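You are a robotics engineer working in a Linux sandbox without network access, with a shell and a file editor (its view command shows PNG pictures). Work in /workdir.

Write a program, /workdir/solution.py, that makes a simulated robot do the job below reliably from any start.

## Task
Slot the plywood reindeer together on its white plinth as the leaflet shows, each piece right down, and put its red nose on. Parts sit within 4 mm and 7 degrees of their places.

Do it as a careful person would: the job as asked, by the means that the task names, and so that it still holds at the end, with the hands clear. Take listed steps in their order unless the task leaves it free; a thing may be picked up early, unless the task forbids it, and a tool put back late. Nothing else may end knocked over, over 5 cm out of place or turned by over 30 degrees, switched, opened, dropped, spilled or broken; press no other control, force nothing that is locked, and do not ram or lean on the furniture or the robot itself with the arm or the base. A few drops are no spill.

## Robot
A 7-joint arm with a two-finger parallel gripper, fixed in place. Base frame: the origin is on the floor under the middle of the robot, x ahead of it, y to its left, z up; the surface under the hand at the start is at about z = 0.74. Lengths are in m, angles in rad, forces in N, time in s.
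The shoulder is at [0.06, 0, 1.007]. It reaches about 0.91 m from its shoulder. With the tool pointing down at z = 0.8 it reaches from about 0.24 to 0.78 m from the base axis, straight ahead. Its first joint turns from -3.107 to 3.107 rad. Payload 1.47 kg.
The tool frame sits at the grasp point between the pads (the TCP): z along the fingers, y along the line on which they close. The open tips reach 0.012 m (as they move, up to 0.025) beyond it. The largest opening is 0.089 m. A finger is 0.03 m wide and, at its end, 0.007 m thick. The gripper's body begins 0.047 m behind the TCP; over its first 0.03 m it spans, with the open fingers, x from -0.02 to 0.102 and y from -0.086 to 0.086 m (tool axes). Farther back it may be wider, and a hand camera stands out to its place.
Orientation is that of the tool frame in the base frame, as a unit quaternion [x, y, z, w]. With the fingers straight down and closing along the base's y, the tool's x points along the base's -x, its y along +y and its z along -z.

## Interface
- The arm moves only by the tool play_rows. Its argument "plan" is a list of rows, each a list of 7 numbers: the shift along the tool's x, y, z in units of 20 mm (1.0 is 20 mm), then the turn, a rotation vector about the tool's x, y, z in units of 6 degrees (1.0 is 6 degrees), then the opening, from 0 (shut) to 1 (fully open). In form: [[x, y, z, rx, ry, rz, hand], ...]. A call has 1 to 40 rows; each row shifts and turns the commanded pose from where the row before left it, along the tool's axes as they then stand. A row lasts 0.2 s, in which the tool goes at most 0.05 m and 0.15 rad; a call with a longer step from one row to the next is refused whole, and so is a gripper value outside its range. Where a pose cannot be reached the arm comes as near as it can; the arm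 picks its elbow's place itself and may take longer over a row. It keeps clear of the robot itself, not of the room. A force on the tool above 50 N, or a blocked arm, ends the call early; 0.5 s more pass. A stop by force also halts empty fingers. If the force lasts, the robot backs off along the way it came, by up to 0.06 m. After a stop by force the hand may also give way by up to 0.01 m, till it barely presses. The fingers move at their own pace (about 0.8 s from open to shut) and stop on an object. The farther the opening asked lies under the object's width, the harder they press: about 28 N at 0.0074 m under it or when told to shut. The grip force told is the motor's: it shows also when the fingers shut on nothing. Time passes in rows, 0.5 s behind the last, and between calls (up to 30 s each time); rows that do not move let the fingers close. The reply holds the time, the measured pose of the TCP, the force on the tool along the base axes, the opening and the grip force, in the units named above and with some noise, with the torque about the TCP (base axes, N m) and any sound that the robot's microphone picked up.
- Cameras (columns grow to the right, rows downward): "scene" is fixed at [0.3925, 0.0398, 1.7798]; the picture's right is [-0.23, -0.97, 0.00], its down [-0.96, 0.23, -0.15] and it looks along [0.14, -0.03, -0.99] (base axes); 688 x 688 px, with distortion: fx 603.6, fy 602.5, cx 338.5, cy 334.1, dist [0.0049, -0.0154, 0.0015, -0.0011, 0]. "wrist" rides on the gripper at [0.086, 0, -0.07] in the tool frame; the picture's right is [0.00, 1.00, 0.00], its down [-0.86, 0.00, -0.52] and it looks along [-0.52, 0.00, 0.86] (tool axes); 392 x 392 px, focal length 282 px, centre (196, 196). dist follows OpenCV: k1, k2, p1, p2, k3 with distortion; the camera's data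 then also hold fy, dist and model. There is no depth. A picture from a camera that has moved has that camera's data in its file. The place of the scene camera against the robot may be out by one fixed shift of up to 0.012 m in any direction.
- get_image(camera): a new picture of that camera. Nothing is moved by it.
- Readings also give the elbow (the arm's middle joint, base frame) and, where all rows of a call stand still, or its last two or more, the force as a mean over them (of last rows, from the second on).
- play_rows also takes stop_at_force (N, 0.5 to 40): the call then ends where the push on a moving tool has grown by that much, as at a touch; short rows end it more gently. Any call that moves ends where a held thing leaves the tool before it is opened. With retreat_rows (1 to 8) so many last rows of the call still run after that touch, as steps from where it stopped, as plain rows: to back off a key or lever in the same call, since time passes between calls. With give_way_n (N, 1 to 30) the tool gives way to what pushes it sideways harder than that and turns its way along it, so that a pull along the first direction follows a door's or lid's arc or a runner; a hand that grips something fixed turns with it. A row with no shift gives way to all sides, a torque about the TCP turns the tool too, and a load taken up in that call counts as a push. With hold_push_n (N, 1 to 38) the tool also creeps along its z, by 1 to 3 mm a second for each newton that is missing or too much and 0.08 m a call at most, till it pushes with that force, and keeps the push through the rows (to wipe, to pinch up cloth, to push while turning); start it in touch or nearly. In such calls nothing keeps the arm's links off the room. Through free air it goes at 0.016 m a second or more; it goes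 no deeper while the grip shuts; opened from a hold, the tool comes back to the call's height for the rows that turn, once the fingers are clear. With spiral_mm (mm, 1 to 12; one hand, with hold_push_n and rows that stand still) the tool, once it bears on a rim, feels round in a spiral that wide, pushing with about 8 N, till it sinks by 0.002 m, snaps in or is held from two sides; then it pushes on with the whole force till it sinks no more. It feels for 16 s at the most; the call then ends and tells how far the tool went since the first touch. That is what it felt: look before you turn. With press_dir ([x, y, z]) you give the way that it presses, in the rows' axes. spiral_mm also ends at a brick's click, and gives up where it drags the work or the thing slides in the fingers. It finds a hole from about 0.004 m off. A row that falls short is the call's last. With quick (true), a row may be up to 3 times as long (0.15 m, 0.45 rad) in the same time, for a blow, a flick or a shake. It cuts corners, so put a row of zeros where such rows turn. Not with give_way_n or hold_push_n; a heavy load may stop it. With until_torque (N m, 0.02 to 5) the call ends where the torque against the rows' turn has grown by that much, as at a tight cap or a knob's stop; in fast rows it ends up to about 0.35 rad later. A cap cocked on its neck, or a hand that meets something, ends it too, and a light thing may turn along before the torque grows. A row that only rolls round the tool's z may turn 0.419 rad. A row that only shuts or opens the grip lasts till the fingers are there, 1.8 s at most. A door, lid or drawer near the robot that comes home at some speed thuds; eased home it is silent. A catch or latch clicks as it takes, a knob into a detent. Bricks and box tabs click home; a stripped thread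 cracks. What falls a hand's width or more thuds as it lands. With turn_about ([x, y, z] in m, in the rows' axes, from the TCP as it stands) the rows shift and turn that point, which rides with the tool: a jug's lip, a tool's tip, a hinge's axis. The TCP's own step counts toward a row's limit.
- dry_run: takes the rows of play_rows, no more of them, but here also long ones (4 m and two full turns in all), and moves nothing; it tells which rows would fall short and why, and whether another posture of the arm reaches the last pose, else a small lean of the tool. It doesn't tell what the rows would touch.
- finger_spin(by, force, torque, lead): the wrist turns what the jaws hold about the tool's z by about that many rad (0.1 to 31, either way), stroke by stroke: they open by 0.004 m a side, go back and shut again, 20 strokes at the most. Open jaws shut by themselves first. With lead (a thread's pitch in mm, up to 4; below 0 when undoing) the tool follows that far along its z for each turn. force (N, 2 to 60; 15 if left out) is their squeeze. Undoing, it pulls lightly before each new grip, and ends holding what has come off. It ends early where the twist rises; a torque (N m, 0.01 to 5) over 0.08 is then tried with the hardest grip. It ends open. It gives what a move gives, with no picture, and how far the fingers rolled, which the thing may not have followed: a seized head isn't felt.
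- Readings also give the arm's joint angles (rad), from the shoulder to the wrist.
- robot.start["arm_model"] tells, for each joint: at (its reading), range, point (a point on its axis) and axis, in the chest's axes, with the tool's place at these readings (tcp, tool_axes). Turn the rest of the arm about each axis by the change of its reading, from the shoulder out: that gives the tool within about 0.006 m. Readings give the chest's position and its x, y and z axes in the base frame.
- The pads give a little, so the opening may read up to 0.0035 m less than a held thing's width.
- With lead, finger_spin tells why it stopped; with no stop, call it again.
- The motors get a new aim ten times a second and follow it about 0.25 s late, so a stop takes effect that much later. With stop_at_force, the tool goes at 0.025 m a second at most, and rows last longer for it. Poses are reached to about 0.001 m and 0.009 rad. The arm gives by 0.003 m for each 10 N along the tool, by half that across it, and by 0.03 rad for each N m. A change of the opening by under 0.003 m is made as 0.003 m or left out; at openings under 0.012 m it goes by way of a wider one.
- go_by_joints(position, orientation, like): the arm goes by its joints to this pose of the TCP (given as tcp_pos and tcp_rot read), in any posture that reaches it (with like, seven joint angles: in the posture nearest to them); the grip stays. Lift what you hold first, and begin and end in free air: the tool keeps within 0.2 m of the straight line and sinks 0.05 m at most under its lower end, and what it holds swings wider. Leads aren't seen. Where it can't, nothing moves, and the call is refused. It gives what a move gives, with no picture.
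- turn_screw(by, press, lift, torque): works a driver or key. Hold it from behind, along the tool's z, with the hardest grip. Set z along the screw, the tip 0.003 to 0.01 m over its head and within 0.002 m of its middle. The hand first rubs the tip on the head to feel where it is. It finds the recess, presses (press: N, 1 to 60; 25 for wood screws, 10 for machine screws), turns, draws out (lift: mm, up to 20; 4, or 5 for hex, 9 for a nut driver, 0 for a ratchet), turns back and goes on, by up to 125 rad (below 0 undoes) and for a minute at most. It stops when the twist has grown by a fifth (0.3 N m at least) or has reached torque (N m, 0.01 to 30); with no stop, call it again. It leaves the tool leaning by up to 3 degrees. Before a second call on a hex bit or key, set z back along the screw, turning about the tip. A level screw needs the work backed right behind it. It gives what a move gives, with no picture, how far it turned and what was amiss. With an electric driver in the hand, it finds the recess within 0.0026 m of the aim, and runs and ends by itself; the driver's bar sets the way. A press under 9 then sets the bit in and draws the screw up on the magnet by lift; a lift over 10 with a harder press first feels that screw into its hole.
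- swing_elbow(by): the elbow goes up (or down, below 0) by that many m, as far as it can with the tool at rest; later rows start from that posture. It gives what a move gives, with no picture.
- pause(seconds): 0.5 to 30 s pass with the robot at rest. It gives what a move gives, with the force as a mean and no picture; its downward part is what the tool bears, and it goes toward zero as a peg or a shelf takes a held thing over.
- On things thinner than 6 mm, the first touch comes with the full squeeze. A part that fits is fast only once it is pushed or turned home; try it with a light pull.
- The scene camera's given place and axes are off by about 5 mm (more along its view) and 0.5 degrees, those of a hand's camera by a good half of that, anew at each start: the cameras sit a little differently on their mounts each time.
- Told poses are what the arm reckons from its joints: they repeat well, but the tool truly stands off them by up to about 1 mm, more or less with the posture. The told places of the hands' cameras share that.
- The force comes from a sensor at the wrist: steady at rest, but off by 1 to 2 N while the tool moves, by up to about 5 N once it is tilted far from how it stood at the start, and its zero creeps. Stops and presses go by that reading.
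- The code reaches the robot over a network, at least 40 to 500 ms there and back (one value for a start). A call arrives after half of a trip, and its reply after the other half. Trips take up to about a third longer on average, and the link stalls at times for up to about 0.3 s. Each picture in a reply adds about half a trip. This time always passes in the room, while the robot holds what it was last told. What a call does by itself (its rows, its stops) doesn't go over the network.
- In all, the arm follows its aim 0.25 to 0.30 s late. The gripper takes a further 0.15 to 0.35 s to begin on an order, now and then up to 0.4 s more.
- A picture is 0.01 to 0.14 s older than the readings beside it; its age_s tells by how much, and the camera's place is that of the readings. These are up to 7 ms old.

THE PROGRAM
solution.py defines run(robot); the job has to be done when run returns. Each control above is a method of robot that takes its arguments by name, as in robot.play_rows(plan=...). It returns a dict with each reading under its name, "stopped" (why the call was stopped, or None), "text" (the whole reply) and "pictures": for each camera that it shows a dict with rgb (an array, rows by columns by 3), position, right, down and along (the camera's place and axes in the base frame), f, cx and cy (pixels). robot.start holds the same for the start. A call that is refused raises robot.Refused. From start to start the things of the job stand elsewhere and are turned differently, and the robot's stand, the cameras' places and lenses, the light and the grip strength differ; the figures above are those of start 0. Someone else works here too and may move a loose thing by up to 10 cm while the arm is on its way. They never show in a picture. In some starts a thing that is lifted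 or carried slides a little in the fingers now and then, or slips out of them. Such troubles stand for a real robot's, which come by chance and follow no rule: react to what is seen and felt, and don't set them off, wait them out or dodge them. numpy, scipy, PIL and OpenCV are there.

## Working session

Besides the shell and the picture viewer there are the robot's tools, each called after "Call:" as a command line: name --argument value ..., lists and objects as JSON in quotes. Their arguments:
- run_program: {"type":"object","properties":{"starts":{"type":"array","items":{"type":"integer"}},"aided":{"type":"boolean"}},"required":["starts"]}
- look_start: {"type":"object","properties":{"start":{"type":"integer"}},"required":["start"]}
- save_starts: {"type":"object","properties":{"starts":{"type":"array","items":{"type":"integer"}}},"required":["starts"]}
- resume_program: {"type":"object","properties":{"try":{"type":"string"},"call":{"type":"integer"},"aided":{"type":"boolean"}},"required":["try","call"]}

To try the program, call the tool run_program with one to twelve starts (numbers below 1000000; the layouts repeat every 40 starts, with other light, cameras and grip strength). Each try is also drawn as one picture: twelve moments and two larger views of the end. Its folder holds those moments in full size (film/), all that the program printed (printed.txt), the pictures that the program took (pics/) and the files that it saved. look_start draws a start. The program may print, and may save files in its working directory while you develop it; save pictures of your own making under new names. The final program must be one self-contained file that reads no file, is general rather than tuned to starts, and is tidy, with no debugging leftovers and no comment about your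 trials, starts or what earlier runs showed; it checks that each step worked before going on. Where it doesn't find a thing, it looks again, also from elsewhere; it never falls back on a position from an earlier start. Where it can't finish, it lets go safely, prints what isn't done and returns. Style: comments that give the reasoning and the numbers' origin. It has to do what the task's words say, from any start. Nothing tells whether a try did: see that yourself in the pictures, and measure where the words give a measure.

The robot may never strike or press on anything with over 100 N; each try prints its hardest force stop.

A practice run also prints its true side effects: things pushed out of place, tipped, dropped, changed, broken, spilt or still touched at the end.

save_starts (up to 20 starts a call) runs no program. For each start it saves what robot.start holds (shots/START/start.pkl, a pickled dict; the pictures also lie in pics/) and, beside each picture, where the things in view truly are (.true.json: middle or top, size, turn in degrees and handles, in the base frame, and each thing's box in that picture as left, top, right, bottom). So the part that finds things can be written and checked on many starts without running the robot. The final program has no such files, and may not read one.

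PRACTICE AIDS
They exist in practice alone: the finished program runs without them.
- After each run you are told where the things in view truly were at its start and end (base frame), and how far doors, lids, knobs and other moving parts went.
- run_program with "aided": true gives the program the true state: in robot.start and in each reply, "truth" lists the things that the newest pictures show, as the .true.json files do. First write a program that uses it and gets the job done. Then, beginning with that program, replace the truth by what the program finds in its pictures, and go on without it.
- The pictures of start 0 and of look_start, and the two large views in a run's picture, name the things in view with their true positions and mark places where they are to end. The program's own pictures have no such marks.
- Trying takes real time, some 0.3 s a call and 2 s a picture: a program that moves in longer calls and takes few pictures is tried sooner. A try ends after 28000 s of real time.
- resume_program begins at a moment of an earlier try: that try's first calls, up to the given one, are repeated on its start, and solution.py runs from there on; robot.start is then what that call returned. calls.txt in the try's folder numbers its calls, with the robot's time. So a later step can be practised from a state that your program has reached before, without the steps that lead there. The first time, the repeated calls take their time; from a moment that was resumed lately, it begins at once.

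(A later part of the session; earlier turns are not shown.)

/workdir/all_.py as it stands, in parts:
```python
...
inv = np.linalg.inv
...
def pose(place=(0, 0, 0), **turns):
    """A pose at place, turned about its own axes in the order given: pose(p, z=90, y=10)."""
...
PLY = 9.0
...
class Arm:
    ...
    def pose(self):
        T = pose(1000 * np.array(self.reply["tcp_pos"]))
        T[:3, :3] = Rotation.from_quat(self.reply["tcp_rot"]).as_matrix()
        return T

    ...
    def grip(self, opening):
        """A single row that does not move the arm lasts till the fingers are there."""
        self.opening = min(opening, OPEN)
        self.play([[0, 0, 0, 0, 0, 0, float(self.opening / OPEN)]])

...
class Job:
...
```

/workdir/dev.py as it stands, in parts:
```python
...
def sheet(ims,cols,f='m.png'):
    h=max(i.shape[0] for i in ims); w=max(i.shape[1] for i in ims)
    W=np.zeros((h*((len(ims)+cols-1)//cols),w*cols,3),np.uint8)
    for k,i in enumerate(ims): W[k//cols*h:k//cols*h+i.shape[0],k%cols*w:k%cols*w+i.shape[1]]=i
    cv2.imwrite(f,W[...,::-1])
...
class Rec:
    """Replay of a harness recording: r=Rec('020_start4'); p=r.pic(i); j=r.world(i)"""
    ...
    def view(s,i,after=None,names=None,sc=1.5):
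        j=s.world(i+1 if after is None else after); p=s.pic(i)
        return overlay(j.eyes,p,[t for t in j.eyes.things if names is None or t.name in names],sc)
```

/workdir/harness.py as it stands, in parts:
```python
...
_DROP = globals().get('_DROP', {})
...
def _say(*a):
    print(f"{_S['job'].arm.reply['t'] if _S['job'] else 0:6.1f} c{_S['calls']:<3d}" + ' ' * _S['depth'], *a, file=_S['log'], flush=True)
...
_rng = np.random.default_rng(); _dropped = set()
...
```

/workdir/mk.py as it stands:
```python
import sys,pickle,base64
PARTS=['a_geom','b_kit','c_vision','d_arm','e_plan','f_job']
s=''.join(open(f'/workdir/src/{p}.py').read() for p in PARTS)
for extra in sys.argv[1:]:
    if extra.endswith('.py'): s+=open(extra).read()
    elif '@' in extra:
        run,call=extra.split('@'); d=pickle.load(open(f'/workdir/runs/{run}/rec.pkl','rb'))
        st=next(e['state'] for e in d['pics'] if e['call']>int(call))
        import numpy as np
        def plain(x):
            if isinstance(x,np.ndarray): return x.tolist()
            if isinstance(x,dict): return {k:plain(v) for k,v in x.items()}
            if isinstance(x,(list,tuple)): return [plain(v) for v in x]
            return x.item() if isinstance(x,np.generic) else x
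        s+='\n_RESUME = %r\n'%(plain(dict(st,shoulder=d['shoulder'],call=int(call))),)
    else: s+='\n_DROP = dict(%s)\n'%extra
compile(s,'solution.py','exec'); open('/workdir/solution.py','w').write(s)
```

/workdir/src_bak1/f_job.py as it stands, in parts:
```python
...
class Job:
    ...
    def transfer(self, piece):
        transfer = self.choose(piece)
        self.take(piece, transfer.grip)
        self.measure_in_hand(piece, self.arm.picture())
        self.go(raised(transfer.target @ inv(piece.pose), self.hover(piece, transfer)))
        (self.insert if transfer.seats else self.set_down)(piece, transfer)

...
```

```bash
cd /workdir && cut -c1-210 runs/051_start205/log.txt | grep -v "fit \(body\|front\|hind\|saddle\|ears\|nose\|plinth\)" | head -48; echo ....; cut -c1-210 runs/052_start205/log.txt | grep -v "fit \(body\|front\|hind\|saddle\|ears\|nose\|plinth\)" | head -30
```

```text
 572.5 c240 put_aside(antlers)
 578.2 c244   fit antlers [#1] 0.10 moved[ 0.   0.2 -0.  -0.   0.  -0.1]
 578.2 c244  track(antlers) -> [#1 False]  slid[-1.1  0.2 10.9] [-0.   0.  -0.1] antlers*: [ 579.    -1.2 1067. ] yaw179.8 tilt29.7 err[128.  136.8 290. ] T:yaw-89.0 tilt57
 586.6 c246  set_down(antlers, <REST grip(w0 c0 tip[21.3 -0.1 43.5] z[-5.  0. -9.]) to [ 380.1 -113.3  806.7] spin62 lean30>)
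 586.6 c247    fit antlers [#2] 0.00 moved[ 0.  0.  0. -0. -0. -0.]
 586.6 c247   track(antlers) -> [#2 False]  slid[-1.4  0.   5.1] [ -0. -11.  -0.] antlers*: [400.8 -92.3 832.8] yaw-134.8 tilt11.3 err[-50.2  45.7  55.8] T:yaw-89.0 tilt57
 589.5 c248   guarded False off [0.  0.  0.6] [0.1 0.  0. ]
 592.0 c249   guarded False off [-0.8  0.   0. ] [0.2 0.2 0.2]
 592.0 c249   release(antlers, [402.8 -89.5 752.5] spin-126 lean180)
 594.5 c250 look_round()
 603.1 c254   grip(88.80) -> None  88.7
 631.2 c274  survey() -> [#3 #4 #5 #6 #7 #8]  
 631.2 c274  fit antlers [#3 #4 #5 #6 #7 #8] 0.00 moved[ 0.1  0.  -0.  -0.   0.  -0. ]
 631.2 c274  search(antlers, [#3 #4 #5 #6 #7 #8]) -> 0.77 (3.5s) antlers: [ 452.5 -138.5  778.8] yaw0.8 tilt57.5 err[ 1.5 -0.5  1.8] T:yaw-89.0 tilt57
 631.2 c274 locate(antlers)
 649.7 c280  look_at(antlers, 2) -> [#9 #10]  
 649.7 c280  fit antlers [#9 #10] 0.89 moved[-0.9 -0.1 -1.3 -0.1  0.3 -0.2]
 649.7 c280 locate -> None  antlers: [ 451.6 -138.7  777.5] yaw0.4 tilt57.2 err[ 0.6 -0.7  0.5] T:yaw-89.0 tilt57
 649.7 c280 is_seated(antlers) -> False  
 649.7 c281 choose(antlers) -> <SEAT grip(w44 c72 tip[ 24. -10.  55.] z[-4.  5. -8.]) to [549.1  -5.4 996.4] spin84 lean38>  
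 649.7 c281 take(antlers, grip(w44 c72 tip[ 24. -10.  55.] z[-4.  5. -8.]), [ 0.  0. 25.])
 652.4 c282  grip(53.00) -> None  52.8
 659.2 c285  fit antlers [#11] 0.83 moved[-0.5 -1.1 -0.1 -0.  -0.1  0.5]
 664.0 c287  guarded False off [-0.5  0.1 -1. ] [0.3 0.2 0. ]
 666.0 c288  grip(0) -> None  44.1
 666.0 c289  fit antlers [#12] 0.84 moved[-0.6  0.1 -0.7 -0.2 -0.1  0.1]
 668.7 c290 take -> True  
 668.7 c291  fit antlers [#13] 0.78 moved[ 0.1  1.1 -0.4 -0.8  1.9  0. ]
 668.7 c291 track(antlers) -> [#13 True]  slid[0.8 1.1 0.9] [-0.8  1.9  0. ] antlers*: [ 450.1 -140.2  801. ] yaw1.9 tilt55.6 err[-0.9 -2.2  1. ] T:yaw-89.0 tilt55
 681.2 c294 insert(antlers, <SEAT grip(w44 c72 tip[ 24. -10.  55.] z[-4.  5. -8.]) to [549.1  -5.4 996.4] spin84 lean38>)
 683.8 c295  guarded False off [-0.4  0.   0.3] [0.1 0.2 0.2]
 683.8 c296   fit antlers [#14] 0.71 moved[-0.3  1.4 -0.7 -0.7  1.8  0.1]
 683.8 c296  track(antlers) -> [#14 True]  slid[0.7 1.4 1. ] [-0.7  1.8  0.1] antlers*: [ 582.7  -27.1 1003.6] yaw179.8 tilt0.2 err[-0.3  0.9  0.6] T:yaw89.0 tilt1
 686.4 c297  guarded False off [ 0.5 -0.5 -0.2] [0.2 0.1 0.1]
 689.9 c298  guarded False off [-0.7  0.1  0.8] [0.1 0.3 0. ]
 689.9 c298  release(antlers, [580.7 -25.5 922.4] spin138 lean180)
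 691.3 c299   grip(53.10) -> None  53.1
 693.4 c300 locate(antlers)
 697.8 c303   grip(88.80) -> None  88.7
 705.1 c307  look_at(antlers, 2) -> [#15 #16]  
 705.1 c307  fit antlers [#15 #16] 0.79 moved[ 0.2 -0.1 -0.1  0.2  0.  -0.3]
 705.1 c307 locate -> None  antlers: [580.9 -25.8 967.7] yaw179.8 tilt0.1 err[-0.1  0.2  0.7] T:yaw90.0 tilt0
 705.1 c307 is_seated(antlers) -> True  
 705.1 c307 locate(nose)
 716.0 c313  look_at(nose, 2) -> [#17 #18]  
 716.0 c313 locate -> None  nose: [ 687.  -166.9  766.2] yaw77.1 tilt0.0 err[ 0.  -0.9  0.2] T:yaw-90.0 tilt0
 716.0 c313 is_seated(nose) -> False  
 716.0 c314 choose(nose) -> <SEAT grip(w21 c9 tip[-0. -0.  3.] z[ -0.  -0. -10.]) to [581.2 -64.2 953.1] spin-71 lean0>  
....
 637.9 c194 look_round()
 643.1 c197   grip(88.80) -> None  88.7
 670.5 c217  survey() -> [#0 #1 #2 #3 #4 #5]  
 670.5 c217  fit antlers [#0 #1 #2 #3 #4 #5] 0.14 moved[-0.5  1.   0.4  0.2  0.  -0.1]
 670.5 c217  search(antlers, [#0 #1 #2 #3 #4 #5]) -> 0.86 (4.0s) antlers: [193.7  73.3 744.8] yaw-122.2 tilt90.0 err[0.7 1.3 0.8] T:yaw180.0 tilt90
 670.5 c217 locate(antlers)
 685.9 c223  look_at(antlers, 2) -> [#6 #7]  
 685.9 c223  fit antlers [#6 #7] 0.92 moved[-0.6 -0.7  0.2 -0.  -0.2 -0. ]
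 685.9 c223 locate -> None  antlers: [193.1  72.6 745.1] yaw-122.0 tilt90.0 err[ 0.1 -0.4  1.1] T:yaw180.0 tilt90
 685.9 c223 is_seated(antlers) -> False  
 685.9 c224 choose(antlers) -> <SEAT grip(w32 c52 tip[ 0.  -7.6  2.4] z[ 0.  7. -7.]) to [582.2 -51.9 942.4] spin-84 lean45>  
 685.9 c224 take(antlers, grip(w32 c52 tip[ 0.  -7.6  2.4] z[ 0.  7. -7.]), [ 0.  0. 25.])
 689.0 c225  grip(40.60) -> None  40.3
 697.4 c228  fit antlers [#8] 0.80 moved[ 0.6 -0.3  0.2  0.   0.   0. ]
 703.1 c230  guarded False off [ 0.1 -1.   1.3] [0.5 0.1 0.2]
 705.0 c231  grip(0) -> None  31.9
 705.0 c232  fit antlers [#9] 0.82 moved[-0.   0.3 -0.2 -0.3 -0.4  0. ]
 707.7 c233 take -> True  
 707.7 c234  fit antlers [#10] 0.81 moved[ 0.   0.1  0.  -0.8 -0.3 -0. ]
 707.7 c234 track(antlers) -> [#10 True]  slid[0.  0.1 0. ] [-0.8 -0.3 -0. ] antlers*: [194.   72.4 770.6] yaw-121.6 tilt90.9 err[ 0.  -0.6  0.6] T:yaw-83.0 tilt90
 722.1 c237 insert(antlers, <SEAT grip(w32 c52 tip[ 0.  -7.6  2.4] z[ 0.  7. -7.]) to [582.2 -51.9 942.4] spin-84 lean45>)
 724.7 c238  guarded False off [ 0.  -0.1 -0.7] [0.4 0.3 0. ]
 724.7 c239   fit antlers [#11] 0.61 moved[ 0.1  0.2 -1.2  0.6 -0.1  0. ]
 724.7 c239  track(antlers) -> [#11 True]  slid[3.4 0.2 1.9] [ 0.6 -0.1  0. ] antlers*: [582.  -26.3 999.5] yaw0.7 tilt1.7 err[ 0.  -3.3 -0.5] T:yaw-89.0 tilt1
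 726.9 c240  guarded False off [0.2 0.6 0.4] [ 0.4  0.2 -0.1]
 726.9 c241  !stopped stopped in row 13: the force on the tool changed by as much as was asked; the commanded po [0.4 0.  1.3]
 730.3 c241  guarded True off [ 0.3 -0.2  3.4] [0.4 0.  1.3]
 730.3 c241  release(antlers, [581.8 -28.5 922.3] spin-69 lean180)
 731.7 c242   grip(40.90) -> None  40.9
 733.8 c243 locate(antlers)
```

```bash
cd /workdir && cat > t66.py <<'E'
from dev import *
r=Rec('051_start205')
for i in range(3): print(i,r.pics[i]['width'],r.pics[i]['tool'][:3,3],[x for x in r.pics[i]['truth'] if 'antl' in x['name']][:1])
ims=[r.view(i,names=[],sc=1.3) for i in (0,1,2)]
sheet(ims,3)
E
python3 t66.py; sed -n 276,292p runs/051_start205/calls.txt
```

```text
0 0.0 [ 536.3  -98.3 1014.9] [{'name': 'reindeer antlers', 'centre': [0.451, -0.138, 0.777], 'size': [0.009, 0.105, 0.091], 'yaw': -89.0, 'tilt': 57, 'foot_top_z': [0.708, 0.846]}]
1 0.0 [ 559.5   -1.1 1100.2] [{'name': 'reindeer antlers', 'centre': [0.451, -0.138, 0.777], 'size': [0.009, 0.105, 0.091], 'yaw': -89.0, 'tilt': 57, 'foot_top_z': [0.708, 0.846]}]
2 0.0 [ 380.  -113.3  847.2] [{'name': 'reindeer antlers', 'centre': [0.451, -0.138, 0.777], 'size': [0.009, 0.105, 0.091], 'yaw': -89.0, 'tilt': 57, 'foot_top_z': [0.708, 0.846]}]
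276 560.3 s dry_run
277 567.6 s play_rows
278 569.8 s play_rows
279 572.5 s play_rows
280 572.8 s get_image
281 574.8 s play_rows
282 576.9 s go_by_joints
283 578.2 s pause
284 578.5 s get_image
285 579.4 s dry_run
286 586.6 s play_rows
287 586.9 s get_image
288 589.5 s play_rows
289 592.0 s play_rows
290 594.5 s play_rows
291 596.9 s play_rows
292 599.8 s go_by_joints
```

View /workdir/m.png

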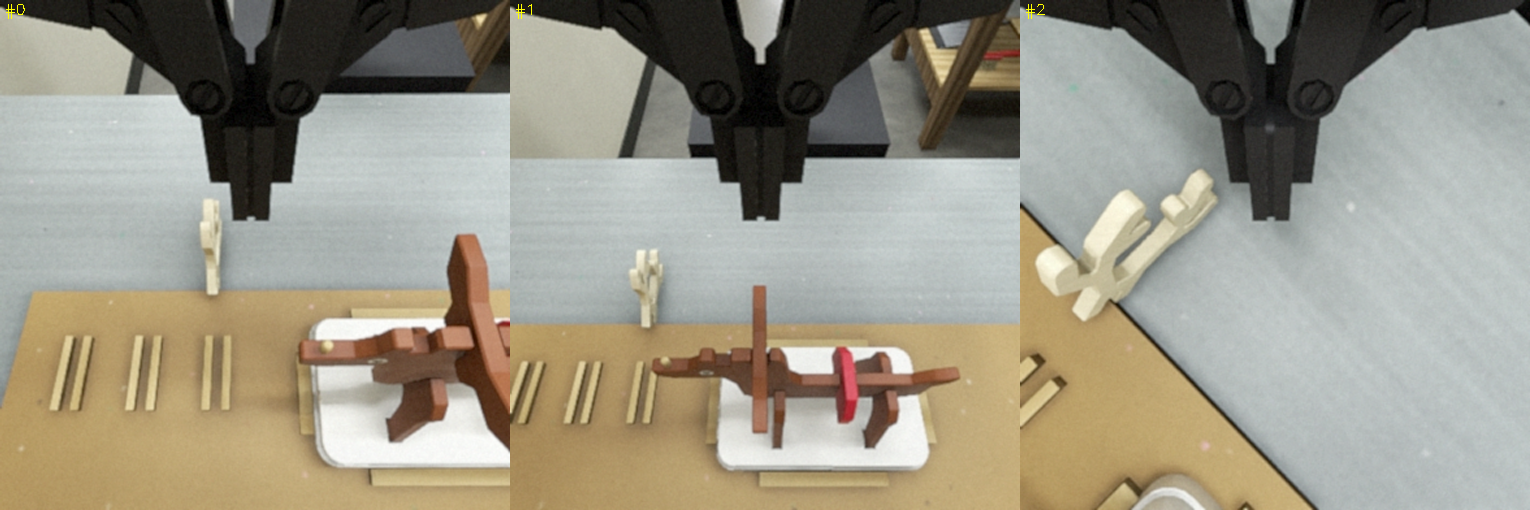

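```bash
cd /workdir && python3 mk.py 049_start205@239 harness.py
```

```text
(no output)
```

Call:
resume_program --try "047_start205" --call 277 --aided true

```text
start 205: the program ran to its end; ended at 859 s after 156 calls; force stops 0; side effects: none; picture: runs/053_start205/film.png
truly, at the start (base frame, m): pair of reindeer legs middle [0.567, 0.385, 0.8], turned -90.0 degrees; pair of reindeer legs middle [0.567, 0.325, 0.8], turned -90.0 degrees; reindeer body middle [0.697, 0.312, 0.812], turned -90.0 degrees; reindeer saddle middle [0.567, -0.195, 0.772], turned -90.0 degrees; reindeer ears middle [0.567, -0.26, 0.764], turned -90.0 degrees; reindeer antlers middle [0.567, -0.13, 0.794], turned -90.0 degrees; reindeer nose middle [0.687, -0.165, 0.766], turned -90.0 degrees; reindeer plinth middle [0.582, 0.06, 0.762], turned -90.0 degrees; reindeer work board middle [0.637, 0.06, 0.752], turned -90.0 degrees
truly, at the end (base frame, m): pair of reindeer legs middle [0.581, 0.104, 0.814], turned -90.0 degrees; pair of reindeer legs middle [0.581, 0.013, 0.814], turned -90.0 degrees; reindeer body middle [0.581, 0.036, 0.884], turned -90.0 degrees; reindeer saddle middle [0.581, 0.066, 0.865], turned -90.0 degrees; reindeer ears middle [0.582, -0.001, 0.94], turned -90.0 degrees; reindeer antlers middle [0.581, -0.026, 0.967], turned -90.0 degrees; reindeer nose middle [0.581, -0.064, 0.934], turned -159.0 degrees; reindeer plinth middle [0.581, 0.058, 0.762], turned -90.0 degrees; reindeer work board middle [0.637, 0.059, 0.752], turned -90.0 degrees
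Setback: the piece slipped out of the fingers
The reindeer is finished.
```

```bash
cd /workdir && cut -c1-210 runs/053_start205/log.txt | grep -v "fit \(body\|front\|hind\|saddle\|ears\|nose\|plinth\)" | head -40
```

```text
 575.8 c240 put_aside(antlers)
 581.3 c244   fit antlers [#1] 0.77 moved[-0.   0.  -0.   0.2  0.  -0.1]
 581.3 c244  track(antlers) -> [#1 True]  slid[-0.  0. -0.] [ 0.2  0.  -0.1] antlers*: [ 579.9   -0.1 1077.9] yaw180.0 tilt29.9 err[-1.1 -1.1  0.9] T:yaw-90.0 tilt30
 589.9 c246  set_down(antlers, <REST grip(w9 c0 tip[16.4  0.1 33. ] z[-5. -0. -9.]) to [396.8  32.4 796.7] spin70 lean30>)
 589.9 c247    fit antlers [#2] 0.77 moved[ 0.  -0.   0.   0.  -0.1 -0.1]
 589.9 c247   track(antlers) -> [#2 True]  slid[-0.2 -0.   1.2] [ 0.  -3.1 -0.1] antlers*: [404.6  62.2 826. ] yaw-105.2 tilt2.9 err[-0.4 -0.8 -0. ] T:yaw-15.0 tilt3
 592.6 c248   guarded False off [0.4 0.1 0.5] [ 0.1  0.3 -0.1]
 595.6 c249   guarded False off [-0.2  0.1 -0.6] [0.3 0.1 0. ]
 595.6 c249   release(antlers, [403.8  60.6 741.6] spin83 lean180)
 597.1 c250    grip(17.70) -> None  17.7
 599.7 c251 look_round()
 608.3 c255   grip(88.80) -> None  88.7
 635.7 c275  survey() -> [#3 #4 #5 #6 #7 #8]  
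 635.7 c275  fit antlers [#3 #4 #5 #6 #7 #8] 0.84 moved[ 1.3 -0.2 -0.9  0.1 -0.  -0.3]
 635.7 c275 locate(antlers)
 646.5 c281  look_at(antlers, 2) -> [#9 #10]  
 646.5 c281  fit antlers [#9 #10] 0.87 moved[ 0.2  0.  -1.1 -0.  -0.1 -0.1]
 646.5 c281 locate -> None  antlers: [404.   60.4 785.9] yaw-104.7 tilt0.1 err[-0.   0.4  0.9] T:yaw-15.0 tilt0
 646.5 c281 is_seated(antlers) -> False  
 646.5 c282 choose(antlers) -> <SEAT grip(w9 c0 tip[-20.3   0.   32.2] z[  2.   0. -10.]) to [606.  -26.8 980. ] spin3 lean10>  
 646.5 c282 take(antlers, grip(w9 c0 tip[-20.3   0.   32.2] z[  2.   0. -10.]), [ 0.  0. 25.])
 649.7 c283  grip(18.00) -> None  18.3
 653.2 c286  fit antlers [#11] 0.83 moved[ 0.  -0.2  0.2  0.  -0.  -0.2]
 659.1 c288  guarded False off [-0.1  0.2  0. ] [0.3 0.3 0.2]
 660.8 c289  grip(0) -> None  8.7
 660.8 c290  fit antlers [#12] 0.81 moved[-0.   0.1 -0.   0.   0.   0. ]
 663.5 c291 take -> True  
 663.5 c292  fit antlers [#13] 0.80 moved[-0.  -0.1 -0.  -0.2  0.1 -0.1]
 663.5 c292 track(antlers) -> [#13 True]  slid[-0.  -0.1 -0. ] [-0.2  0.1 -0.1] antlers*: [403.6  60.2 810.3] yaw-105.0 tilt0.4 err[-0.4  0.2  0.3] T:yaw-15.0 tilt0
 663.5 c294 !stopped stopped in row 5: the held thing left the tool; the commanded pose is now the measured one [0.3 0.5 0. ]
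 668.3 c295 look_round()
 675.7 c299   grip(88.80) -> None  88.7
 704.1 c319  survey() -> [#14 #15 #16 #17 #18 #19]  
 704.1 c319  search(antlers, [#14 #15 #16 #17 #18 #19]) -> 0.86 (4.0s) antlers: [475.8 131.5 754.5] yaw83.3 tilt78.1 err[ 0.8 -0.5  1.5] T:yaw-12.0 tilt79
 704.1 c319 locate(antlers)
 720.9 c325  look_at(antlers, 2) -> [#20 #21]  
 720.9 c325  fit antlers [#20 #21] 0.87 moved[-1.   0.2 -0.8  0.8  0.1 -0.3]
 720.9 c325 locate -> None  antlers: [474.8 131.6 753.8] yaw83.3 tilt78.8 err[-0.2 -0.4  0.8] T:yaw-12.0 tilt79
 720.9 c325 is_seated(antlers) -> False  
 720.9 c326 choose(antlers) -> <SEAT grip(w44 c72 tip[24.1  2.6 55.4] z[-2. -9. -3.]) to [608.   -2.2 985.7] spin-74 lean70>  
```

```bash
cd /workdir && cat >> harness.py <<'E'
_insert3 = Job.insert
_askewed = set()
def _insert4(self, piece, transfer):
    if piece.flat and piece.name not in _askewed and transfer.grip.width == PLY and _rng.random() < _DROP.get('askew', 0):
        _askewed.add(piece.name); pic, T = self.first_hold
        d, a = _rng.uniform(15, 40), _rng.uniform(-20, 20); pads = pose((0, 0, 15))
        piece.pose = pose((0, 0, -d)) @ pads @ pose(y=a) @ inv(pads) @ T; self.first_hold = pic, piece.pose; _say('ASKEW', piece.name, round(d), round(a))
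    return _insert3(self, piece, transfer)
Job.insert = _insert4
E
python3 mk.py "askew=0.45,all=0.12" harness.py
```

```text
(no output)
```

Call:
run_program --starts '[1,6,13,17,24,38]' --aided true

```text
start 1: the program ran to its end; ended at 654 s after 349 calls; force stops 0; side effects: none; picture: runs/054_start1/film.png
truly, at the start (base frame, m): pair of reindeer legs middle [0.567, 0.285, 0.8], turned -90.0 degrees; pair of reindeer legs middle [0.567, 0.225, 0.8], turned -90.0 degrees; reindeer body middle [0.697, 0.212, 0.812], turned -90.0 degrees; reindeer saddle middle [0.567, -0.295, 0.772], turned -90.0 degrees; reindeer ears middle [0.567, -0.36, 0.764], turned -90.0 degrees; reindeer antlers middle [0.567, -0.23, 0.794], turned -90.0 degrees; reindeer nose middle [0.687, -0.265, 0.766], turned -90.0 degrees; reindeer plinth middle [0.582, -0.04, 0.762], turned -90.0 degrees
truly, at the end (base frame, m): pair of reindeer legs middle [0.583, -0.085, 0.814], turned -90.0 degrees; pair of reindeer legs middle [0.582, 0.005, 0.814], turned -90.0 degrees; reindeer body middle [0.582, -0.063, 0.884], turned -90.0 degrees; reindeer antlers middle [0.583, -0.124, 0.967], turned -89.0 degrees; reindeer plinth middle [0.582, -0.04, 0.762], turned -90.0 degrees; reindeer work board middle [0.637, -0.04, 0.752], turned -90.0 degrees
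Setback: the body slid too far in the fingers
The reindeer is finished.

start 6: the program ran to its end; ended at 978 s after 554 calls; force stops 0; side effects: none; picture: runs/054_start6/film.png
truly, at the start (base frame, m): pair of reindeer legs middle [0.617, 0.385, 0.8], turned -90.0 degrees; pair of reindeer legs middle [0.617, 0.325, 0.8], turned -90.0 degrees; reindeer body middle [0.747, 0.312, 0.812], turned -90.0 degrees; reindeer saddle middle [0.617, -0.195, 0.772], turned -90.0 degrees; reindeer ears middle [0.617, -0.26, 0.764], turned -90.0 degrees; reindeer antlers middle [0.617, -0.13, 0.794], turned -90.0 degrees; reindeer nose middle [0.737, -0.165, 0.766], turned -90.0 degrees; reindeer plinth middle [0.632, 0.06, 0.762], turned -90.0 degrees; reindeer work board middle [0.687, 0.06, 0.752], turned -90.0 degrees
truly, at the end (base frame, m): pair of reindeer legs middle [0.631, 0.102, 0.814], turned 90.0 degrees; pair of reindeer legs middle [0.631, 0.012, 0.814], turned -90.0 degrees; reindeer body middle [0.631, 0.034, 0.884], turned -89.0 degrees; reindeer saddle middle [0.631, 0.065, 0.865], turned -90.0 degrees; reindeer ears middle [0.632, -0.003, 0.94], turned 91.0 degrees; reindeer antlers middle [0.632, -0.027, 0.967], turned -89.0 degrees; reindeer nose middle [0.633, -0.066, 0.934], turned -153.0 degrees; reindeer plinth middle [0.631, 0.057, 0.762], turned -90.0 degrees
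Setback: cannot get the hind legs to go in
Setback: the saddle slid too far in the fingers
Setback: the piece slipped out of the fingers
Setback: the piece slipped out of the fingers
Setback: the antlers slid too far in the fingers
The reindeer is finished.

start 13: the program ran to its end; ended at 843 s after 485 calls; force stops 0; side effects: none; picture: runs/054_start13/film.png
truly, at the start (base frame, m): pair of reindeer legs middle [0.567, 0.335, 0.8], turned -90.0 degrees; pair of reindeer legs middle [0.567, 0.275, 0.8], turned -90.0 degrees; reindeer body middle [0.697, 0.262, 0.812], turned -90.0 degrees; reindeer saddle middle [0.567, -0.245, 0.772], turned -90.0 degrees; reindeer ears middle [0.567, -0.31, 0.764], turned -90.0 degrees; reindeer antlers middle [0.567, -0.18, 0.794], turned -90.0 degrees; reindeer nose middle [0.687, -0.215, 0.766], turned -90.0 degrees; reindeer plinth middle [0.582, 0.01, 0.762], turned -90.0 degrees; reindeer work board middle [0.637, 0.01, 0.752], turned -90.0 degrees; reindeer leaflet middle [0.899, 0.03, 0.873], turned -90.0 degrees
truly, at the end (base frame, m): pair of reindeer legs middle [0.582, 0.055, 0.814], turned -90.0 degrees; pair of reindeer legs middle [0.582, -0.035, 0.814], turned -90.0 degrees; reindeer body middle [0.582, -0.013, 0.884], turned -90.0 degrees; reindeer saddle middle [0.582, 0.018, 0.865], turned -90.0 degrees; reindeer ears middle [0.582, -0.051, 0.94], turned -90.0 degrees; reindeer antlers middle [0.582, -0.075, 0.967], turned -90.0 degrees; reindeer nose middle [0.582, -0.113, 0.934], turned -153.0 degrees; reindeer plinth middle [0.582, 0.01, 0.762], turned -90.0 degrees; reindeer work board middle [0.637, 0.01, 0.752], turned -90.0 degrees
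Setback: the body slid too far in the fingers
Setback: the ears slid too far in the fingers
Setback: the piece slipped out of the fingers
The reindeer is finished.

start 17: the program ran to its end; ended at 1217 s after 592 calls; force stops 0; side effects: none; picture: runs/054_start17/film.png
truly, at the start (base frame, m): pair of reindeer legs middle [0.567, 0.335, 0.8], turned -90.0 degrees; pair of reindeer legs middle [0.567, 0.275, 0.8], turned -90.0 degrees; reindeer body middle [0.697, 0.262, 0.812], turned -90.0 degrees; reindeer saddle middle [0.567, -0.245, 0.772], turned -90.0 degrees; reindeer ears middle [0.567, -0.31, 0.764], turned -90.0 degrees; reindeer antlers middle [0.567, -0.18, 0.794], turned -90.0 degrees; reindeer nose middle [0.687, -0.215, 0.766], turned -90.0 degrees
truly, at the end (base frame, m): pair of reindeer legs middle [0.582, -0.036, 0.814], turned -90.0 degrees; pair of reindeer legs middle [0.582, 0.054, 0.814], turned -90.0 degrees; reindeer body middle [0.582, -0.014, 0.884], turned -90.0 degrees; reindeer ears middle [0.582, -0.051, 0.94], turned -90.0 degrees; reindeer antlers middle [0.582, -0.075, 0.967], turned -90.0 degrees; reindeer nose middle [0.581, -0.114, 0.934], turned -158.0 degrees; reindeer plinth middle [0.582, 0.009, 0.762], turned -90.0 degrees; reindeer work board middle [0.637, 0.01, 0.752], turned -90.0 degrees
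Setback: cannot get the hind legs to go in
Setback: forced drop of body at 0.23
Setback: the piece slipped out of the fingers
Setback: the body slid too far in the fingers
Setback: the antlers slid too far in the fingers
Setback: the piece slipped out of the fingers
The reindeer is finished.

start 24: the program ran to its end; ended at 543 s after 285 calls; force stops 0; side effects: none; picture: runs/054_start24/film.png
truly, at the start (base frame, m): pair of reindeer legs middle [0.567, 0.335, 0.8], turned -90.0 degrees; pair of reindeer legs middle [0.567, 0.275, 0.8], turned -90.0 degrees; reindeer body middle [0.697, 0.262, 0.812], turned -90.0 degrees; reindeer saddle middle [0.567, -0.245, 0.772], turned -90.0 degrees; reindeer ears middle [0.567, -0.31, 0.764], turned -90.0 degrees; reindeer antlers middle [0.567, -0.18, 0.794], turned -90.0 degrees; reindeer nose middle [0.687, -0.215, 0.766], turned -90.0 degrees; reindeer plinth middle [0.582, 0.01, 0.762], turned -90.0 degrees
truly, at the end (base frame, m): pair of reindeer legs middle [0.582, 0.055, 0.814], turned -90.0 degrees; pair of reindeer legs middle [0.583, -0.035, 0.814], turned -90.0 degrees; reindeer body middle [0.582, -0.013, 0.884], turned -90.0 degrees; reindeer saddle middle [0.582, 0.018, 0.865], turned -89.0 degrees; reindeer ears middle [0.583, -0.05, 0.94], turned -90.0 degrees; reindeer antlers middle [0.583, -0.074, 0.967], turned -89.0 degrees; reindeer nose middle [0.583, -0.113, 0.934], turned -150.0 degrees; reindeer plinth middle [0.583, 0.009, 0.762], turned -90.0 degrees; reindeer work board middle [0.637, 0.01, 0.752], turned -90.0 degrees
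The reindeer is finished.

start 38: the program ran to its end; ended at 944 s after 582 calls; force stops 0; side effects: none; picture: runs/054_start38/film.png
truly, at the start (base frame, m): pair of reindeer legs middle [0.567, 0.335, 0.8], turned -90.0 degrees; pair of reindeer legs middle [0.567, 0.275, 0.8], turned -90.0 degrees; reindeer body middle [0.697, 0.262, 0.812], turned -90.0 degrees; reindeer saddle middle [0.567, -0.245, 0.772], turned -90.0 degrees; reindeer ears middle [0.567, -0.31, 0.764], turned -90.0 degrees; reindeer antlers middle [0.567, -0.18, 0.794], turned -90.0 degrees; reindeer nose middle [0.687, -0.215, 0.766], turned -90.0 degrees; reindeer plinth middle [0.582, 0.01, 0.762], turned -90.0 degrees; reindeer work board middle [0.637, 0.01, 0.752], turned -90.0 degrees
truly, at the end (base frame, m): pair of reindeer legs middle [0.582, -0.035, 0.814], turned -90.0 degrees; pair of reindeer legs middle [0.582, 0.055, 0.814], turned -90.0 degrees; reindeer body middle [0.582, -0.013, 0.884], turned -90.0 degrees; reindeer saddle middle [0.581, 0.018, 0.865], turned 90.0 degrees; reindeer ears middle [0.582, -0.05, 0.94], turned 90.0 degrees; reindeer antlers middle [0.582, -0.074, 0.967], turned -90.0 degrees; reindeer nose middle [0.582, -0.113, 0.934], turned -151.0 degrees; reindeer plinth middle [0.582, 0.01, 0.762], turned -90.0 degrees; reindeer work board middle [0.637, 0.01, 0.752], turned -90.0 degrees
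Setback: the saddle slid too far in the fingers
Setback: the piece slipped out of the fingers
Setback: the piece slipped out of the fingers
Setback: the ears slid too far in the fingers
Setback: the piece slipped out of the fingers
The reindeer is finished.
```

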